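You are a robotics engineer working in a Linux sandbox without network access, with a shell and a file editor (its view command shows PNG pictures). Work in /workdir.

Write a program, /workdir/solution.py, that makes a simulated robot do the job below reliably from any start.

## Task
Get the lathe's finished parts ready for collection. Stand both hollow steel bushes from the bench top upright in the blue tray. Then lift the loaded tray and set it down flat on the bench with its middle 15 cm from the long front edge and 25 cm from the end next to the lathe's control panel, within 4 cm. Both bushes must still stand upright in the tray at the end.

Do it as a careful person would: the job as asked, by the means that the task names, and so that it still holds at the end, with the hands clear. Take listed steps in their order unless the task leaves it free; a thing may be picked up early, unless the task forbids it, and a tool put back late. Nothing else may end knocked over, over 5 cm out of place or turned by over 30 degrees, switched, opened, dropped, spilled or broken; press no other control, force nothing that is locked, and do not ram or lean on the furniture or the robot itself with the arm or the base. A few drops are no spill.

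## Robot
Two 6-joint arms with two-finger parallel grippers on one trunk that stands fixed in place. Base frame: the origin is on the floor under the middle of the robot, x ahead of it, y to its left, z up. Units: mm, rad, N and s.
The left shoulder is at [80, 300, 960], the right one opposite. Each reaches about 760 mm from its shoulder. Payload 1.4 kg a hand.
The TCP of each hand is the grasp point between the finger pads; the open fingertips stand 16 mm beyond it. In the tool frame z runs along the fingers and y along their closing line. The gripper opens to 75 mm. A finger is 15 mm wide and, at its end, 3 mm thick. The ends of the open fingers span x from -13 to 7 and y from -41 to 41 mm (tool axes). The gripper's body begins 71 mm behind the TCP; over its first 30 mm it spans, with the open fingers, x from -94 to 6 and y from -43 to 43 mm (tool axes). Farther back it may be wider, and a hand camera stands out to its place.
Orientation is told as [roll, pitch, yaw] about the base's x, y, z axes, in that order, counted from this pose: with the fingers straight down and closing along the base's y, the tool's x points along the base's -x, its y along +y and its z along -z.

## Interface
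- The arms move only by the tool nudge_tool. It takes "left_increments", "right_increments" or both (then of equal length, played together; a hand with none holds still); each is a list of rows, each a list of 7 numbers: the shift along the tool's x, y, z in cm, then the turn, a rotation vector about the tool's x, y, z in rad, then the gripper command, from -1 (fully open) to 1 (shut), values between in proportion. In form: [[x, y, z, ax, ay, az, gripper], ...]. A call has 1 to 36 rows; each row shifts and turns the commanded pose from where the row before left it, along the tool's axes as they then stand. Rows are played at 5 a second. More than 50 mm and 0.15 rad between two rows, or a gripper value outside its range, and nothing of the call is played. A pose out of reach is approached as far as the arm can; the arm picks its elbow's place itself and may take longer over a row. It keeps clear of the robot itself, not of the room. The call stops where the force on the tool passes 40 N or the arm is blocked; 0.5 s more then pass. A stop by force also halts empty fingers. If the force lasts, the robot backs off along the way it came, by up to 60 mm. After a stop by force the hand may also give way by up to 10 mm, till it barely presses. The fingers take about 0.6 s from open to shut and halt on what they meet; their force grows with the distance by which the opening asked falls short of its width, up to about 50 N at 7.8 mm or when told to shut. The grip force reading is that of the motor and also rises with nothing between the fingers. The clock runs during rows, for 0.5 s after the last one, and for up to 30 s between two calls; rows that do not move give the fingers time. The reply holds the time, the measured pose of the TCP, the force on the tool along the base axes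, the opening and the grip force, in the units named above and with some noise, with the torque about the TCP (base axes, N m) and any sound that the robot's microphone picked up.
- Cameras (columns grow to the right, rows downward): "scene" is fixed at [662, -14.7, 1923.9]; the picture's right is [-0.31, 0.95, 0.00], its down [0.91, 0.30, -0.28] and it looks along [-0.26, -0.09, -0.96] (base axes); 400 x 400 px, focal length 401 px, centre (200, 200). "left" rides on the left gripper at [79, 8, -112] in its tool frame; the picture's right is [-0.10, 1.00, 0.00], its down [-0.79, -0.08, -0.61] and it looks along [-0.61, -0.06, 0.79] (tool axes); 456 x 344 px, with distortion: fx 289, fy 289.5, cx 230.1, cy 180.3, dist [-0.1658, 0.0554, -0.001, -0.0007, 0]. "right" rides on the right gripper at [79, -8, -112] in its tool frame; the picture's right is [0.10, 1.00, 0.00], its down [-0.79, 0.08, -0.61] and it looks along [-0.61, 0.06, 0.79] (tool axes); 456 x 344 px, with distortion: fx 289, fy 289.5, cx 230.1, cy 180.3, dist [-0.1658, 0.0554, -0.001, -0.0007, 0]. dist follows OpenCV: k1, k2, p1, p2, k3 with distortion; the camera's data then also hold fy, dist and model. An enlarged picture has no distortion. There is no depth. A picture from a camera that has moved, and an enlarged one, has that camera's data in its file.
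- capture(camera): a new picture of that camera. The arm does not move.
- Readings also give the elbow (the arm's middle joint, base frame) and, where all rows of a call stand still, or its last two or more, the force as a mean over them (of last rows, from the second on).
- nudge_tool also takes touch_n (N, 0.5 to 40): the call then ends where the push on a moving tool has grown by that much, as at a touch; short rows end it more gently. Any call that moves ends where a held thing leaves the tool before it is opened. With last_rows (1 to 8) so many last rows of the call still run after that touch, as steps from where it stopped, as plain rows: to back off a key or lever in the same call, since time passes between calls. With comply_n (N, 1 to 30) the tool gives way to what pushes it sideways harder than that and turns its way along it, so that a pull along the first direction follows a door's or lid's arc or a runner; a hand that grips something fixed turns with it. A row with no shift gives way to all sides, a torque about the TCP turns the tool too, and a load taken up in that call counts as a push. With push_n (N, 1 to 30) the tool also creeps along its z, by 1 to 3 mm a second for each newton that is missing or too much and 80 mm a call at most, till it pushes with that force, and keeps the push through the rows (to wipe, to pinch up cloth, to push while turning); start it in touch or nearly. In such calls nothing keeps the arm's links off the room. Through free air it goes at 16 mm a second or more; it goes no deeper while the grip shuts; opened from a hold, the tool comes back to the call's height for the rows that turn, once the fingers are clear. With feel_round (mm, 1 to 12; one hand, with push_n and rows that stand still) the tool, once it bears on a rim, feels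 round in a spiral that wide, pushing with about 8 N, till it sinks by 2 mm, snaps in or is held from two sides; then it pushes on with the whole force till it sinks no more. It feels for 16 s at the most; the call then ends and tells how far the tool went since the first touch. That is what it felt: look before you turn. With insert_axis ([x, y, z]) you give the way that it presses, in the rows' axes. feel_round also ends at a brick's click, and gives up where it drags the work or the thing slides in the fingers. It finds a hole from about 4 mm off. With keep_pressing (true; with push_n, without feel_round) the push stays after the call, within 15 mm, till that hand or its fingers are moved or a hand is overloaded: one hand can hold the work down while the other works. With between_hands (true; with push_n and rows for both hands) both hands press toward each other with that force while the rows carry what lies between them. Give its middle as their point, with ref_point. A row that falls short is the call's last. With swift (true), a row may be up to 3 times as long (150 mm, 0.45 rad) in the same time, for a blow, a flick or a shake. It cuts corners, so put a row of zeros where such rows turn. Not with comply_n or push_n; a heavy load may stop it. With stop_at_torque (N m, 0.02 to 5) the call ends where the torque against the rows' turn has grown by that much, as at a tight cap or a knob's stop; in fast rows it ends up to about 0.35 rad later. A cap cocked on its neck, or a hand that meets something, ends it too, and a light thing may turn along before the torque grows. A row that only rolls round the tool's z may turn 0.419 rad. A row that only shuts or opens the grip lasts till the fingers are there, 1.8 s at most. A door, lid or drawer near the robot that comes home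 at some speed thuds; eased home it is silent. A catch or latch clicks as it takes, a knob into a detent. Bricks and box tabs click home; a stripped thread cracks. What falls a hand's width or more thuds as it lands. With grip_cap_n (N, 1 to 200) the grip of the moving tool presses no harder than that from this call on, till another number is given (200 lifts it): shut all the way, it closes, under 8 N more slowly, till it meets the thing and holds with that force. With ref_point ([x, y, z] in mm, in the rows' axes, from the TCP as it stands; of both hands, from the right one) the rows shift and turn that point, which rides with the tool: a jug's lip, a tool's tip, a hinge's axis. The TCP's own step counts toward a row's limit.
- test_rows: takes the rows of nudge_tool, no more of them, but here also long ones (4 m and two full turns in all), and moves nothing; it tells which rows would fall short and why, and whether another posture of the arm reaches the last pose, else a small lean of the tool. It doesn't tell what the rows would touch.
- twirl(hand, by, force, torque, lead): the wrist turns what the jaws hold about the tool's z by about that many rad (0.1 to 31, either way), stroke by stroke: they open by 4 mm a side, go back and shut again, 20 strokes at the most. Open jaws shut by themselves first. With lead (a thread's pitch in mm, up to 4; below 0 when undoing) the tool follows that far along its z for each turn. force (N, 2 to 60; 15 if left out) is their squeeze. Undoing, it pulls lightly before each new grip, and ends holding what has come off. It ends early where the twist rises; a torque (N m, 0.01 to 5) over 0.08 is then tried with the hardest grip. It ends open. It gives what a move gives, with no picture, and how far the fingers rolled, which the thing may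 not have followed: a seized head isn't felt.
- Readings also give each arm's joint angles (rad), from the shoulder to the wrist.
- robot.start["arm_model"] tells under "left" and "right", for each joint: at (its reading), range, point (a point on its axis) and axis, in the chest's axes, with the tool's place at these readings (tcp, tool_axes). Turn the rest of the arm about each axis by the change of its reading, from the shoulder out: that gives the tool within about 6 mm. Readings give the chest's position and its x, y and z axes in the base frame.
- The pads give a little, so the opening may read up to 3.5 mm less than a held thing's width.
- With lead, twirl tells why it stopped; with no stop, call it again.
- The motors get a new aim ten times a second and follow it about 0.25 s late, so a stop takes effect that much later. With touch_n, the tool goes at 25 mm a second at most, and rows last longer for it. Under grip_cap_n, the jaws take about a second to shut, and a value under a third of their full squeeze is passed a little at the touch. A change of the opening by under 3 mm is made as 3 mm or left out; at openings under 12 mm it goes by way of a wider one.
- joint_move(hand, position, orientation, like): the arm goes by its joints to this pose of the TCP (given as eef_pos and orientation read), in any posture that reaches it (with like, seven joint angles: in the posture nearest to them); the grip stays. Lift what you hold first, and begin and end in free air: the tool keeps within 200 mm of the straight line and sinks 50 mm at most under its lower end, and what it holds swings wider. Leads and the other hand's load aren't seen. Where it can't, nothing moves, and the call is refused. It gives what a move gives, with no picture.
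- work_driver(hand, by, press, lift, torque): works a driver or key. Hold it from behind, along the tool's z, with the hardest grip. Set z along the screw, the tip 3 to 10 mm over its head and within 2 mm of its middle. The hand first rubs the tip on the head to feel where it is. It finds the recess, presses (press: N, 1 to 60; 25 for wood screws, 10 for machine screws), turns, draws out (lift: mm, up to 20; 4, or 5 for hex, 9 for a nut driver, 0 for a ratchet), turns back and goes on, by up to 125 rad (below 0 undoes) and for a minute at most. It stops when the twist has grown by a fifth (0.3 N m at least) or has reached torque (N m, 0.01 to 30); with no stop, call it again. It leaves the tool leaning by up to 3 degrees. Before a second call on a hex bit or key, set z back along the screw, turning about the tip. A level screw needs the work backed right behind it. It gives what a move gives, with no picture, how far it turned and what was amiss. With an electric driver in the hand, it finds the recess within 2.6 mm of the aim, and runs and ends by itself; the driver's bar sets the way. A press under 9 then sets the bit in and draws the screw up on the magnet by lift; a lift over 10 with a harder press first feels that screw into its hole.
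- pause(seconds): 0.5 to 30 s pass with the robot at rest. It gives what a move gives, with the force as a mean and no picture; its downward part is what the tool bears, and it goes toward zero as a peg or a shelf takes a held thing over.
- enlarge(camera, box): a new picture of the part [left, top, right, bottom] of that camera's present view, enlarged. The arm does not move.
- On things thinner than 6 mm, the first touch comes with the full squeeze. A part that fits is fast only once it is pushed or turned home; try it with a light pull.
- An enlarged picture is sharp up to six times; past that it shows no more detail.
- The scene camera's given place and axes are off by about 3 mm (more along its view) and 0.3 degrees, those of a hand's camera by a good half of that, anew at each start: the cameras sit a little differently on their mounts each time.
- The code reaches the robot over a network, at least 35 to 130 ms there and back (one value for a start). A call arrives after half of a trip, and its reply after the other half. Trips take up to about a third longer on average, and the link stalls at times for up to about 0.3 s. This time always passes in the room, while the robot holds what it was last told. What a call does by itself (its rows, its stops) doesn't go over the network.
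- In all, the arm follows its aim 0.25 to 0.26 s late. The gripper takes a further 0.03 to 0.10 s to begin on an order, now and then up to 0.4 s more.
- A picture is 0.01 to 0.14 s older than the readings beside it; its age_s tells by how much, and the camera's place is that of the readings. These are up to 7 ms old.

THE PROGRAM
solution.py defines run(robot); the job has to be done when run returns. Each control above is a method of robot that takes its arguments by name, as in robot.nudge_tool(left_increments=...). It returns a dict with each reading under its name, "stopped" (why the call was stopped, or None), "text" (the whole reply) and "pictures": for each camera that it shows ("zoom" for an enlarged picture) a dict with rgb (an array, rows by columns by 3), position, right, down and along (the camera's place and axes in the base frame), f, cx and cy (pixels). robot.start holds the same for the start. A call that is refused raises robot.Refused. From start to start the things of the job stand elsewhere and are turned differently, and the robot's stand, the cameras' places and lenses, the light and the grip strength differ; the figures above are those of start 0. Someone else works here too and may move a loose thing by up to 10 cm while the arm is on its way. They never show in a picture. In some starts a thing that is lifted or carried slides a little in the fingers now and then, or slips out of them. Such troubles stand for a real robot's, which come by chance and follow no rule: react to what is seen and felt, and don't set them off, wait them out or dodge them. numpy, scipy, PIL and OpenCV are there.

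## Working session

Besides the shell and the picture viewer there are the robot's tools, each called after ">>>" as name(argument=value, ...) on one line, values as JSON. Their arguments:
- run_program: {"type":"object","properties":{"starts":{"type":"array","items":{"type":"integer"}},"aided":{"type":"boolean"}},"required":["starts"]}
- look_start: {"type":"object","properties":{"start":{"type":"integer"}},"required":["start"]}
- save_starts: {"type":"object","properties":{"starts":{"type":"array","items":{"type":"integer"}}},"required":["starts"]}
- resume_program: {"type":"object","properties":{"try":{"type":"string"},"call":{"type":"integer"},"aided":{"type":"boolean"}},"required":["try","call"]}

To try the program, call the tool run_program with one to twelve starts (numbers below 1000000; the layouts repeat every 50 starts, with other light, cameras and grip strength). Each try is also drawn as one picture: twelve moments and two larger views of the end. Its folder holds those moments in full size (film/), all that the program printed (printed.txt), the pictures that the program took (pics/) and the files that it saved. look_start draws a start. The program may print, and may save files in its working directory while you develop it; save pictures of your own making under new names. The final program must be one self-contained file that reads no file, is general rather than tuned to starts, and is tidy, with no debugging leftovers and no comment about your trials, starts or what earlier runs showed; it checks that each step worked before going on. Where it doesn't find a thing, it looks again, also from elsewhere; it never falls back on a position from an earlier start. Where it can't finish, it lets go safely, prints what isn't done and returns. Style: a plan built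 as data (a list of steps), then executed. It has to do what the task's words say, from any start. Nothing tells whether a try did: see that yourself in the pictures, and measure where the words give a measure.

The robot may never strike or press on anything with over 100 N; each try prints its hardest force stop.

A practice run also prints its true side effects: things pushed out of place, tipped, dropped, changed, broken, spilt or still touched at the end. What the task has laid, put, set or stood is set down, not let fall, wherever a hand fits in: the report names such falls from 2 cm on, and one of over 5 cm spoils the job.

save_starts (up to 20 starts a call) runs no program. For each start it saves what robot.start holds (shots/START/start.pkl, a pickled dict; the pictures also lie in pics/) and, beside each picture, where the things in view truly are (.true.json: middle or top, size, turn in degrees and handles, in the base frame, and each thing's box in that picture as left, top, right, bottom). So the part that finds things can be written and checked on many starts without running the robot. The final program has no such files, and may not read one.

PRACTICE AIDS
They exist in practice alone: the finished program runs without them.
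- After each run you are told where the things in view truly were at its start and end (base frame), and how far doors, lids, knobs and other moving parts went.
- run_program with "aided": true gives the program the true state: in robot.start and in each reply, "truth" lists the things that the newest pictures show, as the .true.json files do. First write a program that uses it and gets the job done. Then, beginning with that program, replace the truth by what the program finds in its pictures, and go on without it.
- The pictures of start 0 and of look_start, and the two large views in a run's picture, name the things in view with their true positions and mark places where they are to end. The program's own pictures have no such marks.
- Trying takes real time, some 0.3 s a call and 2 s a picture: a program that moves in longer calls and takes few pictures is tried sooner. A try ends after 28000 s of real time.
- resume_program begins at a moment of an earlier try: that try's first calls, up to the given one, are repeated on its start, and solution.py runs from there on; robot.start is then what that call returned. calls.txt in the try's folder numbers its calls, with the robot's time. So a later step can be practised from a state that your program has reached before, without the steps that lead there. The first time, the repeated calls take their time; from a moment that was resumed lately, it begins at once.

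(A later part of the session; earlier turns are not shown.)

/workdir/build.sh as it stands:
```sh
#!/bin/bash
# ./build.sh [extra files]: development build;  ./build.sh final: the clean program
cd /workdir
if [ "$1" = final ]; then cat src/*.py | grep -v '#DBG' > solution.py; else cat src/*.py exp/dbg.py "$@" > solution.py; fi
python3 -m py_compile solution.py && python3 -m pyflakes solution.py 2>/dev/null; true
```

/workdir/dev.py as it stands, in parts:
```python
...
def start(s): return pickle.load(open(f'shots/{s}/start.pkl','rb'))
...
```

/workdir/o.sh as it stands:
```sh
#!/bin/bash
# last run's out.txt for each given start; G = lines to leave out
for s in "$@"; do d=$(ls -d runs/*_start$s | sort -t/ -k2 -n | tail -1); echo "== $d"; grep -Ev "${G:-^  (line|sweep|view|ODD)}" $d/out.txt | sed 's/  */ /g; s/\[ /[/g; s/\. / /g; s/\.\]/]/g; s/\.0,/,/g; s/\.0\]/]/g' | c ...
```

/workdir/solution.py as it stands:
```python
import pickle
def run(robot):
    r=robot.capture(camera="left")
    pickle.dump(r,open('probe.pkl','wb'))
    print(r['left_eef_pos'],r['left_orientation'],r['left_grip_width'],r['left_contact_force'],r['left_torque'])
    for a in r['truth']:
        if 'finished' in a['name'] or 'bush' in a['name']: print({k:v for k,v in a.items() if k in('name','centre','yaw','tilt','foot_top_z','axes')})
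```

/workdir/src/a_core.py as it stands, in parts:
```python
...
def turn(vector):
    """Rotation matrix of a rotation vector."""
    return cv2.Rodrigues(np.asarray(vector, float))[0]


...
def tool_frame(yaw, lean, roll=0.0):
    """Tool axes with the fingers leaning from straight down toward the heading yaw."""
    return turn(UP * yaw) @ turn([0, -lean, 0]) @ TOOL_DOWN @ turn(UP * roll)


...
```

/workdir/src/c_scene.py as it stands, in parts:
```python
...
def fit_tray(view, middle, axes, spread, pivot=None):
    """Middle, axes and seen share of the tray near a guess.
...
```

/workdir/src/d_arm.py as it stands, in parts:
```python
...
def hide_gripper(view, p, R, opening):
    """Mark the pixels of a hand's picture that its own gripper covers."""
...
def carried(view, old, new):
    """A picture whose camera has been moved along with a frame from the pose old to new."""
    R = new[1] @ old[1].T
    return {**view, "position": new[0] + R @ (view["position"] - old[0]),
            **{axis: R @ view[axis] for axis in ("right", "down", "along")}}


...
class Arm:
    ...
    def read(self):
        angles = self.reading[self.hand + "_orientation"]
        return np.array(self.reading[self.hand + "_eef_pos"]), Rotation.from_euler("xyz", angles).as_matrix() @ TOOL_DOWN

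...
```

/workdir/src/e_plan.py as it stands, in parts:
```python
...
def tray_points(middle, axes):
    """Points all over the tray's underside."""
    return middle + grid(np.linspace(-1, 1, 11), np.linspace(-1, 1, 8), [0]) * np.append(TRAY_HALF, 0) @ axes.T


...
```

>>> resume_program(try="runs/033_start436", call=123, aided=true)

```text
start 436: the program crashed; ended at 152 s after 1 calls; force stops 0; side effects: done tray is still touched; done tray doesn't lie flat; done tray was dragged, not carried; picture: runs/037_start436/film.png
truly, at the start (base frame, mm): turned bush middle [463.0, -189.0, 900.0], turned -127.0 degrees; finished parts tray top [446.0, -2.0, 882.0], turned 92.0 degrees; coolant-wet bush middle [596.0, 184.0, 900.0], turned -62.0 degrees; finished parts tray middle [446.0, -2.0, 894.0], turned 92.0 degrees; inspection bench top [740.0, -310.0, 880.0], turned -90.0 degrees; hex key set middle [651.0, -160.0, 894.0], turned -75.0 degrees; marker pen middle [651.0, -30.0, 889.0], turned -20.0 degrees
truly, at the end (base frame, mm): turned bush middle [462.0, 62.0, 923.0], turned -125.0 degrees; finished parts tray top [486.0, 129.0, 896.0], turned 91.0 degrees; coolant-wet bush middle [459.0, 199.0, 922.0], turned -33.0 degrees; finished parts tray middle [488.0, 130.0, 908.0], turned 91.0 degrees; inspection bench top [740.0, -310.0, 880.0], turned -90.0 degrees; marker pen middle [651.0, -30.0, 889.0], turned -20.0 degrees; hex key set middle [651.0, -160.0, 894.0], turned -75.0 degrees; steel blank middle [482.0, -830.0, 914.0], turned -90.0 degrees
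Traceback (most recent call last):
  File "solution.py", line 5, in run
    print(r['left_eef_pos'],r['left_orientation'],r['left_grip_width'],r['left_contact_force'],r['left_torque'])
          ~^^^^^^^^^^^^^^^^
KeyError: 'left_eef_pos'
```

>>> resume_program(try="runs/033_start436", call=127, aided=true)

```text
start 436: the program crashed; ended at 158 s after 1 calls; force stops 0; side effects: done tray is still touched; done tray doesn't lie flat; done tray was dragged, not carried; picture: runs/038_start436/film.png
truly, at the start (base frame, mm): turned bush middle [463.0, -189.0, 900.0], turned -127.0 degrees; finished parts tray top [446.0, -2.0, 882.0], turned 92.0 degrees; coolant-wet bush middle [596.0, 184.0, 900.0], turned -62.0 degrees; finished parts tray middle [446.0, -2.0, 894.0], turned 92.0 degrees; inspection bench top [740.0, -310.0, 880.0], turned -90.0 degrees; hex key set middle [651.0, -160.0, 894.0], turned -75.0 degrees; marker pen middle [651.0, -30.0, 889.0], turned -20.0 degrees
truly, at the end (base frame, mm): turned bush middle [495.0, 181.0, 923.0], turned -126.0 degrees; finished parts tray top [521.0, 247.0, 896.0], turned 90.0 degrees; coolant-wet bush middle [493.0, 318.0, 919.0], turned -33.0 degrees; finished parts tray middle [522.0, 247.0, 907.0], turned 90.0 degrees; inspection bench top [740.0, -310.0, 880.0], turned -90.0 degrees; marker pen middle [651.0, -30.0, 889.0], turned -20.0 degrees; steel blank middle [482.0, -830.0, 914.0], turned -90.0 degrees
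Traceback (most recent call last):
  File "solution.py", line 5, in run
    print(r['left_eef_pos'],r['left_orientation'],r['left_grip_width'],r['left_contact_force'],r['left_torque'])
          ~^^^^^^^^^^^^^^^^
KeyError: 'left_eef_pos'
```

```bash
cd /workdir && cat > exp/probe.py <<'E'
import pickle
def run(robot):
    r=robot.capture(camera="left")
    s={k:v for k,v in robot.start.items()}
    pickle.dump((s,r),open('probe.pkl','wb'))
    for a in r['truth']:
        if 'finished' in a['name'] or 'bush' in a['name']: print({k:v for k,v in a.items() if k in('name','centre','yaw','tilt','foot_top_z','axes')})
    print(s['text'])
E
cp exp/probe.py solution.py; grep -h -B3 "STOP.*left the tool" runs/03[123]*/out.txt | grep -v ODD | cut -c1-230 | sed 's/  */ /g; s/the held thing left the tool; the commanded pose is now the measured one//' | cut -c1-150
```

```text
 line left [570.8 44.8 947.2] miss [ 3.5 -4.4 7.3] [-1.6 -3.1 -1. ] trim [ 0.9 -2.6 19.2] [0. 0. 0.] q3 1.31
 line left [570.8 44.8 947.2] miss [ 3. -2.6 -3.5] [-1.4 -2.6 -0.8] trim [ 0.9 -2.6 26.5] [0. 0. 0.] q3 1.28
 STOP stopped in row 1 (left hand):  4 pos [565.7 41.2 970.2] cmd [519.9 26. 980.2] F [0.4, -0.1, -0.3] q [0.391, 0.606, 0.0, 1.276, 0.429, 1.215, -0.
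--
 line left [459.9 80. 939.5] miss [12.7 2.8 -0.6] [-0. -0.6 -0.1] trim [ -2.8 -14.6 31.8] [-5.2 -3.8 -0.1] q3 1.49
 line left [465. 129.6 939.5] miss [11.7 2.6 -2.2] [ 0.4 -0.5 -0.3] trim [ -1.3 -14.8 31.8] [-4.7 -4.4 -0.1] q3 1.59
 STOP stopped in row 4 (left hand):  6 pos [468.9 142.3 970.7] cmd [470.2 162.2 973.3] F [-0.4, 0.8, 0.0] q [0.332, 0.278, 0.0, 1.607, 0.689, 1.559, 0
--
 line left [526.6 128. 939.4] miss [12. 1.5 2.5] [ 0.6 -1. 0.1] trim [ 5.3 -7.5 27.6] [-4.1 -5.9 -0.4] q3 1.30
 line left [526.9 177. 939.4] miss [12.4 4.9 3.3] [ 0.2 -1. 0.3] trim [ 6. -7. 27.6] [-3.6 -6.3 -0.4] q3 1.43
 STOP stopped in row 5 (left hand):  5 pos [536.9 211. 973.2] cmd [534.6 217.5 968. ] F [-0.6, 0.4, -0.6] q [0.18, 0.379, 0.0, 1.497, 0.614, 1.682, 0.
--
 grip 0 30.9 58.2
 way [21.3 42.3 42.3 42.3 42.3]
 STOP stopped in row 3 (left hand):  3 pos [606.3 135.1 934.2] cmd [605.9 133.8 942.3] F [3.7, -1.5, 0.3] q [0.3, 0.728, 0.0, 1.131, 0.574, 1.597, 0.0
--
 line right [ 357.2 -190.2 928.9] miss [ 7.2 1.9 -1.5] [ 0.4 -1.6 -0. ] trim [-0.5 -0.9 7.8] [0. 0. 0.] q3 2.17
 line right [ 353.5 -145.5 928.9] miss [ 7.2 3.1 -1.5] [ 0.3 -1.5 -0.3] trim [-0.4 -0.9 7.8] [0. 0. 0.] q3 2.12
 STOP stopped in row 3 (right hand):  3 pos [ 347.6 -104.7 945.7] cmd [ 349.6 -103.3 945.1] F [-0.7, -1.1, 0.6] q [0.634, -0.014, 0.0, 2.021, 0.611, 1
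--
 line left [368.5 -51.3 939.5] miss [ 1.5 -8.9 -1.2] [-0.9 0.1 -0.1] trim [12.4 -1.2 31.1] [-4. -5.4 0.1] q3 1.36
 line left [375. -9.9 939.5] miss [ 2.6 -9.8 -1.4] [-0.9 -0.1 -0.8] trim [12.5 -0.3 31.1] [-3.6 -5.7 0.1] q3 1.50
 STOP stopped in row 4 (left hand):  5 pos [385.1 -2.2 970. ] cmd [389.9 16.1 971.5] F [-0.8, -0.5, 0.1] q [0.719, 0.319, 0.0, 1.541, 0.791, 1.297, -0
--
 line left [371.1 4.3 911.5] miss [-5.1 0.9 4.2] [-0.6 1.2 0.3] trim [11.3 -0.5 13.8] [-0.1 -4.9 0. ] q3 1.63
 way [36. 36. 36. 36. 36.]
 STOP stopped in row 5 (left hand):  5 pos [372.2 -8. 944.6] cmd [376.5 -10.9 953.7] F [2.1, -0.9, -1.9] q [0.761, 0.37, 0.0, 1.548, 0.803, 1.33, -0.8
--
 line left [370.4 13.4 911.5] miss [-5.9 0.6 3.6] [-0.7 1.3 0.3] trim [12.6 -0.2 14.4] [-0. -4.9 0. ] q3 1.66
 way [36. 36. 36. 36.]
 STOP stopped in row 5 (left hand):  5 pos [375.8 -0.3 946.8] cmd [377.5 -1.2 954.1] F [-0.5, 0.7, -0.8] q [0.742, 0.349, 0.0, 1.571, 0.791, 1.33, -0.
--
 line left [363.8 -12.2 911.5] miss [-5.9 -4. 3.7] [-1.6 0.5 0.2] trim [15. 0.5 18.5] [ 0.2 -4.9 0. ] q3 1.58
 way [36. 36. 36. 41. 36. 36. 36.]
 STOP stopped in row 4 (left hand):  5 pos [373.3 -0.6 947.3] cmd [374.3 -1.3 962.7] F [-0.4, 0.6, 1.1] q [0.737, 0.389, 0.0, 1.501, 0.853, 1.33, -0.6
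--
 line left [705.5 287.6 929.6] miss [6.2 0. 6. ] [ 0.1 -2.3 0. ] trim [ 0. -2.3 6.8] [0. 0. 0.] q3 0.99
 line left [705.5 287.6 929.6] miss [ 6.2 -0.4 -1.5] [ 0.1 -2.3 0. ] trim [ 0. -2.3 12.8] [0. 0. 0.] q3 0.96
 STOP stopped in row 6 (left hand):  6 pos [663.5 267.2 947.6] cmd [662.7 265.9 953.5] F [1.5, 0.6, -1.5] q [0.087, 0.684, 0.0, 1.292, 0.218, 1.705, 0
--
 line left [482.3 -51.2 938.8] miss [ 5.5 -11.6 13.1] [-4.5 -2. -0.5] trim [11.2 -0.5 24.1] [ 0.4 -4.9 0. ] q3 1.00
 line left [482.3 -51.2 938.8] miss [ 0.1 -4.8 -9.2] [1. 2. 0.1] trim [11.2 -0.5 37.2] [-4. -6.9 -0.5] q3 1.10
 STOP stopped in row 1 (left hand):  1 pos [483.6 -52.3 969. ] cmd [488.2 -52.2 967.5] F [-0.1, 0.7, 0.1] q [0.602, 0.667, 0.0, 1.103, 0.742, 1.086, -
--
 grip 0 31.3 52.9
 way [24.2 24.2 18.1]
 STOP stopped in row 3 (left hand):  3 pos [569.8 -8.4 938.7] cmd [570.9 -8.1 936.9] F [-1.0, 0.8, -0.6] q [0.661, 0.92, 0.0, 0.812, 0.75, 2.149, 0.59
--
 grip 0 31.1 52.9
 way [29.4 29.4 17.2]
 STOP stopped in row 3 (left hand):  3 pos [567.3 -2.4 940.2] cmd [568.7 -0.3 945.2] F [-1.0, 0.3, -0.7] q [0.658, 0.895, 0.0, 0.848, 0.747, 2.155, 0.
--
 line left [561.1 -0.5 930.9] miss [ 3.9 -0.4 -0.8] [-1.2 -1.7 -0.2] trim [ 1.1 -3.8 11.4] [0. 0. 0.] q3 1.00
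 line left [592.7 28.8 930.9] miss [6.9 1.1 1.3] [-1.2 -2.6 0.4] trim [ 1.4 -3.8 11.4] [0. 0. 0.] q3 1.02
 STOP stopped in row 5 (left hand):  5 pos [625.1 50.8 938.2] cmd [627.3 53.2 933.1] F [-1.9, 0.3, -1.1] q [0.403, 0.883, 0.0, 0.888, 0.571, 1.534, 0.
```

>>> resume_program(try="runs/033_start436", call=123, aided=true)

```text
start 436: the program ran to its end; ended at 152 s after 1 calls; force stops 0; side effects: done tray is still touched; done tray doesn't lie flat; done tray was dragged, not carried; picture: runs/039_start436/film.png
truly, at the start (base frame, mm): turned bush middle [463.0, -189.0, 900.0], turned -127.0 degrees; finished parts tray top [446.0, -2.0, 882.0], turned 92.0 degrees; coolant-wet bush middle [596.0, 184.0, 900.0], turned -62.0 degrees; finished parts tray middle [446.0, -2.0, 894.0], turned 92.0 degrees; inspection bench top [740.0, -310.0, 880.0], turned -90.0 degrees; hex key set middle [651.0, -160.0, 894.0], turned -75.0 degrees; marker pen middle [651.0, -30.0, 889.0], turned -20.0 degrees
truly, at the end (base frame, mm): turned bush middle [462.0, 62.0, 923.0], turned -125.0 degrees; finished parts tray top [486.0, 129.0, 896.0], turned 91.0 degrees; coolant-wet bush middle [459.0, 199.0, 922.0], turned -33.0 degrees; finished parts tray middle [488.0, 130.0, 908.0], turned 91.0 degrees; inspection bench top [740.0, -310.0, 880.0], turned -90.0 degrees; marker pen middle [651.0, -30.0, 889.0], turned -20.0 degrees; hex key set middle [651.0, -160.0, 894.0], turned -75.0 degrees; steel blank middle [482.0, -830.0, 914.0], turned -90.0 degrees
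{'name': 'turned bush', 'centre': [462.0, 62.0, 923.0], 'yaw': -125.0, 'tilt': 9, 'foot_top_z': [899.0, 947.0]}
{'name': 'finished parts tray', 'yaw': 91.0}
{'name': 'coolant-wet bush', 'centre': [459.0, 199.0, 922.0], 'yaw': -33.0, 'tilt': 9, 'foot_top_z': [898.0, 946.0]}
{'name': 'finished parts tray', 'centre': [488.0, 130.0, 908.0], 'yaw': 91.0, 'tilt': 9, 'foot_top_z': [880.0, 936.0]}
time: 152.0
left_eef_pos: [404.8, 133.0, 949.5]
left_orientation: [0.012, -0.447, -1.459]
left_contact_force: [5.1, -2.0, -3.6]
left_torque: [0.02, 0.25, 0.02]
left_grip_width: 2.4
left_gripper_force: 56.9
left_joint angles: [0.379, 0.293, 0.0, 1.606, 1.009, 1.185, -1.031]
left_elbow: [150.0, 263.9, 1212.9]
right_eef_pos: [175.5, -544.4, 1020.2]
right_orientation: [-0.009, -0.307, -1.136]
right_contact_force: [0.3, 0.0, 0.6]
right_torque: [0.01, 0.03, 0.0]
right_grip_width: 52.0
right_gripper_force: 0.1
right_joint angles: [-1.124, -0.11, 0.0, 1.761, 1.183, 1.583, 0.01]
right_elbow: [56.3, -291.9, 1222.0]
left joints allow a turn about the tool's z of: [0.873, -3.316]
chest position: [0.1, 0.1, 959.9]
chest axes: [[1.0, 0.0, -0.0001], [0.0, 1.0, 0.0], [0.0001, 0.0, 1.0]]
```

>>> resume_program(try="runs/033_start436", call=119, aided=true)

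```text
start 436: the program ran to its end; ended at 146 s after 1 calls; force stops 0; side effects: done tray is still touched; picture: runs/040_start436/film.png
truly, at the start (base frame, mm): turned bush middle [463.0, -189.0, 900.0], turned -127.0 degrees; finished parts tray top [446.0, -2.0, 882.0], turned 92.0 degrees; coolant-wet bush middle [596.0, 184.0, 900.0], turned -62.0 degrees; finished parts tray middle [446.0, -2.0, 894.0], turned 92.0 degrees; inspection bench top [740.0, -310.0, 880.0], turned -90.0 degrees; hex key set middle [651.0, -160.0, 894.0], turned -75.0 degrees; marker pen middle [651.0, -30.0, 889.0], turned -20.0 degrees
truly, at the end (base frame, mm): turned bush middle [429.0, -56.0, 914.0], turned -125.0 degrees; finished parts tray top [454.0, 12.0, 892.0], turned 91.0 degrees; coolant-wet bush middle [425.0, 81.0, 917.0], turned -32.0 degrees; finished parts tray middle [455.0, 12.0, 903.0], turned 91.0 degrees; inspection bench top [740.0, -310.0, 880.0], turned -90.0 degrees; marker pen middle [651.0, -30.0, 889.0], turned -20.0 degrees; hex key set middle [651.0, -160.0, 894.0], turned -75.0 degrees; steel blank middle [482.0, -830.0, 914.0], turned -90.0 degrees
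{'name': 'turned bush', 'centre': [429.0, -56.0, 914.0], 'yaw': -125.0, 'tilt': 5, 'foot_top_z': [892.0, 937.0]}
{'name': 'finished parts tray', 'yaw': 91.0}
{'name': 'coolant-wet bush', 'centre': [425.0, 81.0, 917.0], 'yaw': -32.0, 'tilt': 5, 'foot_top_z': [895.0, 939.0]}
{'name': 'finished parts tray', 'centre': [455.0, 12.0, 903.0], 'yaw': 91.0, 'tilt': 5, 'foot_top_z': [880.0, 927.0]}
time: 146.1
left_eef_pos: [370.1, 14.1, 939.6]
left_orientation: [0.037, -0.417, -1.476]
left_contact_force: [-1.8, 1.8, -8.3]
left_torque: [-0.15, 0.18, 0.01]
left_grip_width: 2.4
left_gripper_force: 56.9
left_joint angles: [0.71, 0.398, 0.0, 1.51, 0.901, 1.314, -0.716]
left_elbow: [153.0, 219.9, 1202.9]
right_eef_pos: [175.5, -544.4, 1020.2]
right_orientation: [-0.009, -0.307, -1.136]
right_contact_force: [0.3, 0.0, 0.6]
right_torque: [0.02, 0.04, 0.0]
right_grip_width: 52.0
right_gripper_force: 0.1
right_joint angles: [-1.124, -0.11, 0.0, 1.761, 1.183, 1.583, 0.01]
right_elbow: [56.3, -291.9, 1222.0]
left joints allow a turn about the tool's z of: [1.222, -2.793]
chest position: [0.1, 0.1, 959.9]
chest axes: [[1.0, 0.0, -0.0001], [0.0, 1.0, 0.0], [0.0001, 0.0, 1.0]]
```

```bash
cd /workdir && cat dev.py && cat > t16.py <<'E'
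from dev import *
import pickle,glob
def test(view,pose,held,label):
    p,R=pose
    middle,axes=p+R@held[0],R@held[1]
    for spread in ((4,10,0.04,0.12),(3,8,0.03,0.08),(5,12,0.06,0.15)):
        m,a,share=fit_tray(view,middle,axes,spread,p)
        low=tray_points(m,a)[:,2].min()
        print(label,spread,'mid',m+14*a[:,2],'tilt %.1f'%np.degrees(np.arccos(a[2,2])),'low %.0f'%low,'share %.2f'%share,'slide',(m+a@((p-middle)@axes)-p))
d='runs/035_start436/'
vs=[pickle.load(open(f,'rb')) for f in sorted(glob.glob(d+'view*.pkl'))]
R0=turn(np.pi/2*UP)
# held pose from grip
from scipy.spatial.transform import Rotation
for k,(hand,pose,v,truth,w) in enumerate(vs):
    if w<5:
        if 'held' not in globals():
            Rg=R0@tool_frame((1+1)*np.pi/2,np.radians(25))
            if Rg[:,2]@pose[1][:,2]<0.9: Rg=R0@tool_frame((1-1)*np.pi/2,np.radians(25))
            held=((-R0@np.array([1.7,83.5,23.5]))@Rg, Rg.T@R0)
        t=[a for a in truth if a['name']=='finished parts tray' and 'centre' in a][0]
        print(t['centre'],t['tilt'],t['foot_top_z']); test(v,pose,held,k)
for d in ('039','040'):
    s,r=pickle.load(open(f'runs/{d}_start436/probe.pkl','rb'))
    class Rb: start={**s,'pictures':r['pictures']}
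    arm=Arm(Rb,'left'); arm.shift=np.array([10.6,-4.7,-4.5]); arm.twist=np.radians([3.1,-1.2,-4.2])
    v=carried(r['pictures']['left'],arm.read(),arm.pose()); hide_gripper(v,*arm.pose(),2.4)
    t=[a for a in r['truth'] if a['name']=='finished parts tray' and 'centre' in a][0]
    print(t['centre'],t['tilt'],t['foot_top_z']); test(v,arm.pose(),held,d)
    cv2.imwrite('v.png',v['rgb'][...,::-1])
E
./build.sh; python3 t16.py
```

```text
import pickle,json,numpy as np,cv2
from PIL import Image,ImageDraw
def start(s): return pickle.load(open(f'shots/{s}/start.pkl','rb'))
def truth(s):
    d={}
    for c in ('scene','left','right'):
        for a in json.load(open(f'shots/{s}/pics/000_{c}.true.json'))['things']:
            if a['name']=='finished parts tray' and 'top' in a: continue
            d.setdefault(a['name'],a)
    return d
def proj(p,P):
    d=np.asarray(P,float)-p['position']
    z=d@p['along']; x=d@p['right']/z; y=d@p['down']/z
    if 'dist' in p:
        k1,k2,p1,p2,k3=p['dist']; r=x*x+y*y; g=1+k1*r+k2*r*r+k3*r**3
        x,y=x*g+2*p1*x*y+p2*(r+2*x*x), y*g+p1*(r+2*y*y)+2*p2*x*y
    return np.stack([p['cx']+p['f']*x,p['cy']+p.get('fy',p['f'])*y],-1)
def ortho(p,z,x0,x1,y0,y1,res):
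    X,Y=np.meshgrid(np.arange(x1,x0,-res),np.arange(y1,y0,-res),indexing='ij')
    uv=proj(p,np.stack([X,Y,np.full(X.shape,z)],-1)).astype(np.float32)-0.5
    return cv2.remap(p['rgb'],uv[...,0],uv[...,1],cv2.INTER_CUBIC)
def sheet(ims,out,n):
    h=max(i.shape[0] for i in ims); w=max(i.shape[1] for i in ims)
    M=np.zeros((h*((len(ims)+n-1)//n),w*n,3),np.uint8)
    for k,i in enumerate(ims): M[h*(k//n):h*(k//n)+i.shape[0],w*(k%n):w*(k%n)+i.shape[1]]=i
    Image.fromarray(M).save(out)
def log(run): return pickle.load(open(f'runs/{run}/log.pkl','rb'))
def gam(i,g=0.7): return (255*(i/255.)**g).astype(np.uint8)
def load_src(*names):
    import glob
    g={}
    exec(''.join(open(f).read() for f in sorted(glob.glob('src/*.py')) if not names or f[4] in names),g); return g
def draw_bush(G,v,foot,lean=(0,0,0),k=1):
    im=cv2.resize(v['rgb'],None,fx=k,fy=k,interpolation=cv2.INTER_CUBIC)
    t=v['position']-foot; P,_=G['bush_edges'](t/np.linalg.norm(t))
    for u in G['project'](v,P@G['turn'](lean).T+foot): cv2.circle(im,tuple(np.round(((u+.5)*k-.5)*16).astype(int)),14,(255,0,0),-1,cv2.LINE_AA,4)
    return im
BENCH={22:None,30:(690,-360),44:(690,-360)}
def bench_of(things):
    for a in things:
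        if a['name']=='inspection bench':
            c=np.array(a['top'],float); t=np.radians(a['yaw']); left=-np.array([np.cos(t),np.sin(t),0]); back=np.array([left[1],-left[0],0])
            return c-360*back+810*left, back, left
import glob
def surveys():
    out={}
    for d in sorted(glob.glob('runs/01[34]_start*')):
        out[int(d.split('start')[1])]={t:r for t,r in pickle.load(open(d+'/log.pkl','rb'))}
    return out
def draw(G,v,bush,k=1,col=(255,0,0)):
    im=cv2.resize(gam(v['rgb']),None,fx=k,fy=k,interpolation=cv2.INTER_CUBIC)
    P,_=bush.edges(v['position'])
    for u in G['project'](v,P+bush.middle): cv2.circle(im,tuple(np.round(((u+.5)*k-.5)*16).astype(int)),14,col,-1,cv2.LINE_AA,4)
    return im
def near_truth(T,p,name='bush'):
    c=[a for a in T or [] if name in a['name'] and 'centre' in a]
    return min(c,key=lambda a:np.linalg.norm(np.array(a['centre'])-p)) if c else NoneTraceback (most recent call last):
  File "/workdir/t16.py", line 12, in <module>
    R0=turn(np.pi/2*UP)
       ^^^^
NameError: name 'turn' is not defined
```

```bash
cd /workdir && sed -i '2i globals().update(load_src()); note=lambda *a:None' t16.py && python3 t16.py
```

```text
[442.0, 5.0, 929.0] 1 [913.0, 945.0]
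11 (4, 10, 0.04, 0.12) mid [444.58322956  -2.83640225 930.06382416] tilt 0.4 low 915 share 0.22 slide [-1.00643949 -0.2793221  -3.12026633]
11 (3, 8, 0.03, 0.08) mid [444.60085857  -2.81837398 930.37522044] tilt 0.4 low 916 share 0.22 slide [-0.97930055 -0.26850081 -2.73085831]
11 (5, 12, 0.06, 0.15) mid [444.52508149  -2.68322906 930.03609728] tilt 0.5 low 915 share 0.23 slide [-1.04551888 -0.07807254 -2.98818183]
[456.0, 46.0, 930.0] 1 [914.0, 946.0]
12 (4, 10, 0.04, 0.12) mid [459.36572001  38.47399561 929.67384568] tilt 0.5 low 915 share 0.22 slide [-1.34148879 -0.21448344 -3.6161237 ]
12 (3, 8, 0.03, 0.08) mid [459.44774935  38.44449724 929.88149224] tilt 0.5 low 915 share 0.22 slide [-1.26652231 -0.32273924 -3.4786786 ]
12 (5, 12, 0.06, 0.15) mid [459.40189793  38.50906257 929.14042682] tilt 0.7 low 914 share 0.22 slide [-1.3021693  -0.24415505 -4.13431126]
[470.0, 89.0, 931.0] 1 [916.0, 947.0]
13 (4, 10, 0.04, 0.12) mid [473.40174369  81.64566968 932.1263031 ] tilt 1.0 low 916 share 0.23 slide [-1.79815808  0.09637436 -2.19388058]
13 (3, 8, 0.03, 0.08) mid [473.52260461  81.51618644 931.86712766] tilt 1.0 low 916 share 0.22 slide [-1.69730445 -0.15299456 -2.64237926]
13 (5, 12, 0.06, 0.15) mid [473.36416164  81.80587875 932.08703159] tilt 1.0 low 916 share 0.22 slide [-1.8307789   0.29668854 -2.18590528]
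[479.0, 129.0, 933.0] 2 [915.0, 950.0]
14 (4, 10, 0.04, 0.12) mid [484.29497697 123.01090261 932.09275629] tilt 1.3 low 916 share 0.22 slide [-1.20849833 -0.24693218 -2.56354647]
14 (3, 8, 0.03, 0.08) mid [484.29248484 122.89571252 932.40038333] tilt 1.1 low 917 share 0.22 slide [-1.23659329 -0.31111138 -2.44135028]
14 (5, 12, 0.06, 0.15) mid [484.28137637 123.10941459 931.78275901] tilt 1.3 low 915 share 0.22 slide [-1.2206345  -0.15944631 -2.86383155]
[496.0, 169.0, 932.0] 1 [915.0, 949.0]
15 (4, 10, 0.04, 0.12) mid [501.10131853 163.83084539 932.71866169] tilt 0.3 low 918 share 0.21 slide [-1.32950185 -0.16690876 -1.97281235]
15 (3, 8, 0.03, 0.08) mid [501.12913075 163.7771741  932.50186915] tilt 0.3 low 918 share 0.21 slide [-1.33222896 -0.23203952 -2.46411875]
15 (5, 12, 0.06, 0.15) mid [501.05131967 163.88632022 932.61593063] tilt 0.2 low 918 share 0.21 slide [-1.38273694 -0.05616209 -2.09970367]
[504.0, 209.0, 930.0] 2 [912.0, 949.0]
16 (4, 10, 0.04, 0.12) mid [510.33411038 205.72570918 929.27216769] tilt 0.4 low 914 share 0.22 slide [-1.41907012 -0.12835688 -3.1410952 ]
16 (3, 8, 0.03, 0.08) mid [510.40314427 205.66827117 929.48773429] tilt 0.3 low 915 share 0.22 slide [-1.35869549 -0.242752   -3.00244039]
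16 (5, 12, 0.06, 0.15) mid [510.22252904 205.72610906 929.35030863] tilt 0.3 low 914 share 0.22 slide [-1.53903649  0.02832613 -3.12731561]
[518.0, 250.0, 926.0] 2 [907.0, 945.0]
17 (4, 10, 0.04, 0.12) mid [524.6155788  247.76962114 924.93520593] tilt 0.4 low 910 share 0.22 slide [-1.56326574 -0.28507283 -3.54361019]
17 (3, 8, 0.03, 0.08) mid [524.61906657 247.73330293 925.25008401] tilt 0.4 low 910 share 0.22 slide [-1.57428409 -0.28291572 -3.34700637]
17 (5, 12, 0.06, 0.15) mid [524.58387725 247.74139644 924.55568592] tilt 0.3 low 910 share 0.22 slide [-1.6119398  -0.26778345 -4.06163853]
[488.0, 130.0, 908.0] 9 [880.0, 936.0]
039 (4, 10, 0.04, 0.12) mid [493.88292265 123.60470312 908.18853233] tilt 9.6 low 880 share 0.26 slide [  0.83065512  -0.24988456 -13.51012166]
039 (3, 8, 0.03, 0.08) mid [493.73328889 123.40484475 908.91174355] tilt 9.4 low 880 share 0.25 slide [  0.59497338  -0.41941784 -13.08765069]
039 (5, 12, 0.06, 0.15) mid [493.76155549 123.56087433 907.81902711] tilt 9.4 low 880 share 0.25 slide [  0.63379776  -0.07778877 -14.14665669]
[455.0, 12.0, 903.0] 5 [880.0, 927.0]
040 (4, 10, 0.04, 0.12) mid [457.4107595    3.18756263 904.89711986] tilt 5.4 low 881 share 0.25 slide [  0.4143875   -0.12145803 -13.05950342]
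040 (3, 8, 0.03, 0.08) mid [457.28988946   3.03352933 906.09274686] tilt 5.5 low 881 share 0.25 slide [  0.27872066  -0.28846886 -11.93494643]
040 (5, 12, 0.06, 0.15) mid [457.38188814   3.25449273 904.05362871] tilt 5.1 low 881 share 0.25 slide [  0.32144512   0.07037945 -14.21504899]
```

```bash
cd /workdir && G='sweep|view|line|learn|ODD|  bush|  tray|way' ./o.sh 443 | cut -c1-150 | head -150
```

```text
== runs/033_start443
 front 180.0 [485.3 10.7 880 ] 601.8390033259876
STEP find the tray's place on the bench
 end [770 501.5 880 ] 347.34536007618476
 goal [634.3 251 880 ]
STEP stand the first bush in the tray
PLAN [('right', array([562 , -217.9, 900 ]), 'cost 2.2 lean 35')] | carry 42.1 left [0 83.5 22.8]
 sight bush [7 -1.1 -15.1] [-3.4 1.1 0 ] 0.40 
 sight bush [2.4 -0.7 0.5] [-2.3 1.4 0 ] 0.37 
 sight bush [2 -2.6 -0 ] [-0.9 -0.6 0 ] 0.41 
PULL r 777 cost 90.9 beyond -3 lean 80 [-15.8 2.7 -0 ] [0.2 1.4 0.6 -0.3 1.3 -1.6]
STEP stand the first bush in the tray
PLAN [('right', array([562 , -217.9, 900 ]), 'cost 2.2 lean 35')] | carry 42.1 left [0 83.5 22.8]
 sight bush [9.8 -6.1 -16.7] [-0.6 2.3 0 ] 0.45 
 sight bush [-0.7 -0.8 1.3] [-2.9 -1.1 0 ] 0.40 
 sight bush [0.9 -0.7 1 ] [-1.1 -0.3 0 ] 0.37 
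PULL r 774 cost 72.2 beyond 0 lean 78 [-15.8 2.7 -0 ] [0.2 1.4 0.6 -0.2 1.3 -1.6]
STEP stand the first bush in the tray
PLAN [('right', array([562 , -217.9, 900 ]), 'cost 2.2 lean 35')] | carry 42.1 left [0 83.5 22.8]
 sight bush [7.6 -6 -17.3] [2.6 -1.4 0 ] 0.45 
 sight bush [1.2 -1.5 0.9] [-1.4 -0.3 0 ] 0.47 
 sight bush [0.3 -0.8 1.4] [-0.6 2.6 0 ] 0.45 
PULL r 766 cost 34.5 beyond 9 lean 80 [-15.8 2.7 -0 ] [0.2 1.4 0.6 -0.2 1.8 1.6]
STEP stand the first bush in the tray
PLAN [('right', array([562 , -217.9, 900 ]), 'cost 2.2 lean 35')] | carry 42.1 left [0 83.5 22.8]
 sight bush [6.9 -6.8 -17.2] [2.3 -1.1 0 ] 0.45 
 sight bush [0.6 -1.3 1.6] [-1.1 2.3 0 ] 0.52 
 sight bush [2.3 0.7 -0.3] [-0.6 -1.1 0 ] 0.46 
PULL r 762 cost 23.2 beyond 12 lean 78 [-18.6 3.2 -0 ] [0.2 1.4 0.6 -0.2 1.8 1.6]
STEP stand the first bush in the tray
PLAN [('right', array([562 , -217.9, 900 ]), 'cost 2.2 lean 35')] | carry 42.1 left [0 83.5 22.8]
 sight bush [5.2 -6.8 -16.2] [1.7 0.3 -0 ] 0.46 
 sight bush [1.2 -1.4 0.6] [-0.9 1.7 0 ] 0.50 
 sight bush [2.8 0.7 -0.2] [2.3 -1.1 0 ] 0.45 
PULL r 757 cost 14.8 beyond 15 lean 78 [-22.8 3.9 -0 ] [0.2 1.4 0.6 -0.2 1.8 1.6]
STEP stand the first bush in the tray
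PLAN [('right', array([562 , -217.9, 900 ]), 'cost 2.2 lean 35')] | carry 42.1 left [0 83.5 22.8]
 sight bush [3.8 -7 -16.2] [-1.7 3.4 0 ] 0.53 
 sight bush [-1.6 -3.3 1.8] [-1.1 1.1 0 ] 0.53 
 sight bush [4.5 1.9 -1.3] [0.3 0.6 -0 ] 0.48 
PULL r 746 cost 2.5 beyond 24 lean 78 [-35.5 6.1 -0 ] [0.2 1.4 0.6 -0.2 1.8 1.6]
STEP stand the first bush in the tray
PLAN [('right', array([562 , -217.9, 900 ]), 'cost 2.2 lean 35')] | carry 42.2 left [0 83.5 22.8]
 sight bush [2.9 -6.3 -15.5] [-1.4 4 0 ] 0.57 
 sight bush [0.5 -2.4 -0 ] [-0.6 2 0 ] 0.55 
 sight bush [2.3 0.8 -1.1] [2.9 -2.6 0 ] 0.51 
PULL r 731 cost -8.7 beyond 24 lean 72 [-59.1 10.1 -0 ] [0.2 1.2 0.8 -0.1 1.8 1.6]
STEP stand the first bush in the tray
PLAN [('right', array([562 , -217.9, 900 ]), 'cost 2.2 lean 35')] | carry 42.1 left [0 83.5 22.8]
 sight bush [2.5 -6.8 -15.6] [-1.1 4 0 ] 0.55 
 sight bush [1 -1 -0.4] [-0.6 2 0 ] 0.56 
 sight bush [0.7 -0.2 0.4] [0.3 0.6 -0 ] 0.53 
PULL r 722 cost -10.0 beyond 24 lean 70 [-59.1 10.1 -0 ] [0.2 1.2 0.8 -0 1.8 1.7]
STEP stand the first bush in the tray
PLAN [('right', array([562 , -217.9, 900 ]), 'cost 2.2 lean 35')] | carry 42.1 left [0 83.5 22.8]
 sight bush [4.9 -3.9 -15.8] [-0.3 2.6 0 ] 0.54 
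 sight bush [0.1 -1.9 1.3] [0 2 0] 0.57 
 sight bush [-2 3.1 3 ] [1.4 0.9 -0 ] 0.55 
PULL r 698 cost -12.7 beyond 24 lean 62 [-59.1 10.1 -0 ] [0.2 1.1 0.9 0.1 1.4 -1.7]
STEP stand the first bush in the tray
PLAN [('right', array([562 , -217.9, 900 ]), 'cost 2.2 lean 35'), ('left', array([718.6, 187.9, 900 ]), 'cost 21.8 lean 58')] | carry 42.1 left [0 83.
 sight bush [-0.9 1.7 -9.3] [1.1 2.9 -0 ] 0.49 
 sight bush [2.2 0.8 -0.8] [0.6 1.4 -0 ] 0.56 
 sight bush [4.7 -3.9 -4.3] [0 1.7 0 ] 0.47 
PULL r 668 cost -11.1 beyond 24 lean 58 [-59.1 10.1 -0 ] [0.2 1 1 0.2 1.5 -1.6]
STEP stand the first bush in the tray
PLAN [('right', array([562 , -217.9, 900 ]), 'cost 2.2 lean 35'), ('left', array([686.4, 194.9, 900 ]), 'cost 4.2 lean 52')] | carry 42.2 left [0 83.5
 sight bush [-0.4 -11.7 1.9] [-3.7 -0.3 0 ] 0.50 
 sight bush [0.2 -0.7 -1 ] [-2.3 0 0 ] 0.60 
 sight bush [-0.5 1.5 -0 ] [-1.4 -2 0 ] 0.62 
 grip 0 31.0 53.5
 sight tray [4.1 11.4 -0.7] [0 -1.1 1.2] 0.64 
 wanted [550.9 -75.3 904 ] miss [-5.4 -2.5 -9.3]
 grip 52.0 51.8 0.0
STEP stand the second bush in the tray
PLAN [('left', array([686.4, 194.9, 900 ]), 'cost 4.2 lean 52')] | carry 32.7 left [2 83.5 22.8]
 sight bush [0.9 -2.6 -15 ] [0 2.3 0 ] 0.57 
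 sight bush [-1.8 -0.7 1.1] [-0.3 1.4 0 ] 0.65 
 sight bush [0.4 -0.7 1.7] [0.3 -0.3 0 ] 0.50 
 grip 0 31.0 52.5
 sight tray [-1.1 5.5 4.5] [0.3 0.5 0.4] 0.48 
 wanted [549.8 64.7 904 ] miss [-9.6 2.1 -17.3]
 grip 52.0 51.7 0.1
STEP lift the loaded tray to its place
CARRY left 23.5 [0.7 83.5 22.8] lean 40 [0 0 20]
 sight tray [-2.2 2.4 -5.1] [1.3 2.9 0.5] 0.47 
TROUBLE a pose is out of reach
 grip 57.6 57.6 0.0
STEP lift the loaded tray to its place
CARRY left 33.5 [0.7 83.5 22.8] lean 40 [0 0 20]
 sight tray [-2.5 1.8 -5 ] [1.3 2.9 0.6] 0.47 
TROUBLE a pose is out of reach
 grip 57.6 57.6 0.1
STEP lift the loaded tray to its place
PLAN [('left', array([560.4, -69.1, 904 ]), 'cost 5.0 lean 50')] | carry 42.2 left [123.5 -20.9 22.8]
 sight bush [0.7 3.9 -11.2] [-0.3 -2 0 ] 0.37 
 sight bush [3.8 -0.8 -1 ] [0.6 -0.6 0 ] 0.38 
 sight bush [-0.6 -0.3 2.2] [0.3 3.4 -0 ] 0.28 
 grip 0 31.0 52.8
TROUBLE the tray is no longer where it was
 grip 50.8 50.8 0.2
STEP lift the loaded tray to its place
PLAN [('left', array([561.5, -61.5, 904 ]), 'cost 4.6 lean 50')] | carry 42.2 left [123.5 -20.9 22.8]
 sight bush [1 3.1 -11.8] [-0.6 -2 0 ] 0.38 
 sight bush [3 -0.1 -0.1] [0.6 -0.6 0 ] 0.37 
 sight bush [-4.2 1.3 2 ] [0 4.3 0 ] 0.24 
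 grip 0 31.1 52.8
TROUBLE the tray is no longer where it was
 grip 51.0 50.9 0.0
STEP lift the loaded tray to its place
PLAN [('left', array([560.4, -52.5, 904 ]), 'cost 4.3 lean 50')] | carry 42.2 left [123.5 -20.9 22.8]
 sight bush [0.7 3.5 -11.9] [-0.6 -1.7 0 ] 0.40 
 sight bush [3.4 -0.7 -0.2] [0.6 -0.6 0 ] 0.36 
 sight bush [-1.6 0.5 1.7] [0.6 3.7 -0 ] 0.26 
 grip 0 31.0 52.6
TROUBLE the tray is no longer where it was
 grip 51.0 50.9 0.1
STEP lift the loaded tray to its place
PLAN [('left', array([560.6, -46.2, 904 ]), 'cost 4.1 lean 50')] | carry 42.2 left [123.5 -20.9 22.8]
 sight bush [0.1 3.9 -11.6] [-0.9 -2 0 ] 0.39 
 sight bush [3.5 -1.2 -0.8] [0.6 -0.3 0 ] 0.35 
 sight bush [2 -0.9 1.7] [0.3 3.1 -0 ] 0.27 
 grip 0 31.0 52.8
TROUBLE the tray is no longer where it was
 grip 51.0 50.9 0.0
STEP lift the loaded tray to its place
PLAN [('left', array([558.2, -36.1, 904 ]), 'cost 4.1 lean 50')] | carry 42.2 left [123.5 -20.9 22.8]
 sight bush [0.2 4.3 -10.7] [0.3 -2 0 ] 0.46 
 sight bush [2.9 0.4 -0.1] [0.9 -0.6 0 ] 0.38 
 sight bush [2.4 -1.9 1.6] [-1.1 -0.6 0 ] 0.27 
 grip 0 31.1 52.5
TROUBLE the tray is no longer where it was
 grip 51.0 50.9 0.0
STEP lift the loaded tray to its place
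PLAN [('left', array([560.6, -30.6, 904 ]), 'cost 4.0 lean 50')] | carry 42.2 left [123.5 -20.9 22.8]
 sight bush [-0.8 3.8 -10.5] [0.6 -0.9 0 ] 0.46 
 sight bush [4.1 0.6 -1 ] [0.9 -0.9 0 ] 0.41 
 sight bush [1.8 -1.3 2.7] [1.1 1.7 -0 ] 0.25 
 grip 0 31.0 53.1
TROUBLE the tray is no longer where it was
 grip 51.0 50.9 0.2
STEP lift the loaded tray to its place
PLAN [('left', array([557.2, -23.5, 904 ]), 'cost 8.1 lean 50')] | carry 42.2 left [123.5 -20.9 22.8]
 sight bush [-0.8 4.7 -10.4] [0.9 -0.6 0 ] 0.49 
 sight bush [3.4 0.5 -0.9] [0.6 -0.9 0 ] 0.39 
 sight bush [2.2 -2 2.3] [0.3 2 -0 ] 0.30 
 grip 0 31.0 52.8
TROUBLE the tray is no longer where it was
 grip 51.0 50.9 0.1
STEP lift the loaded tray to its place
```

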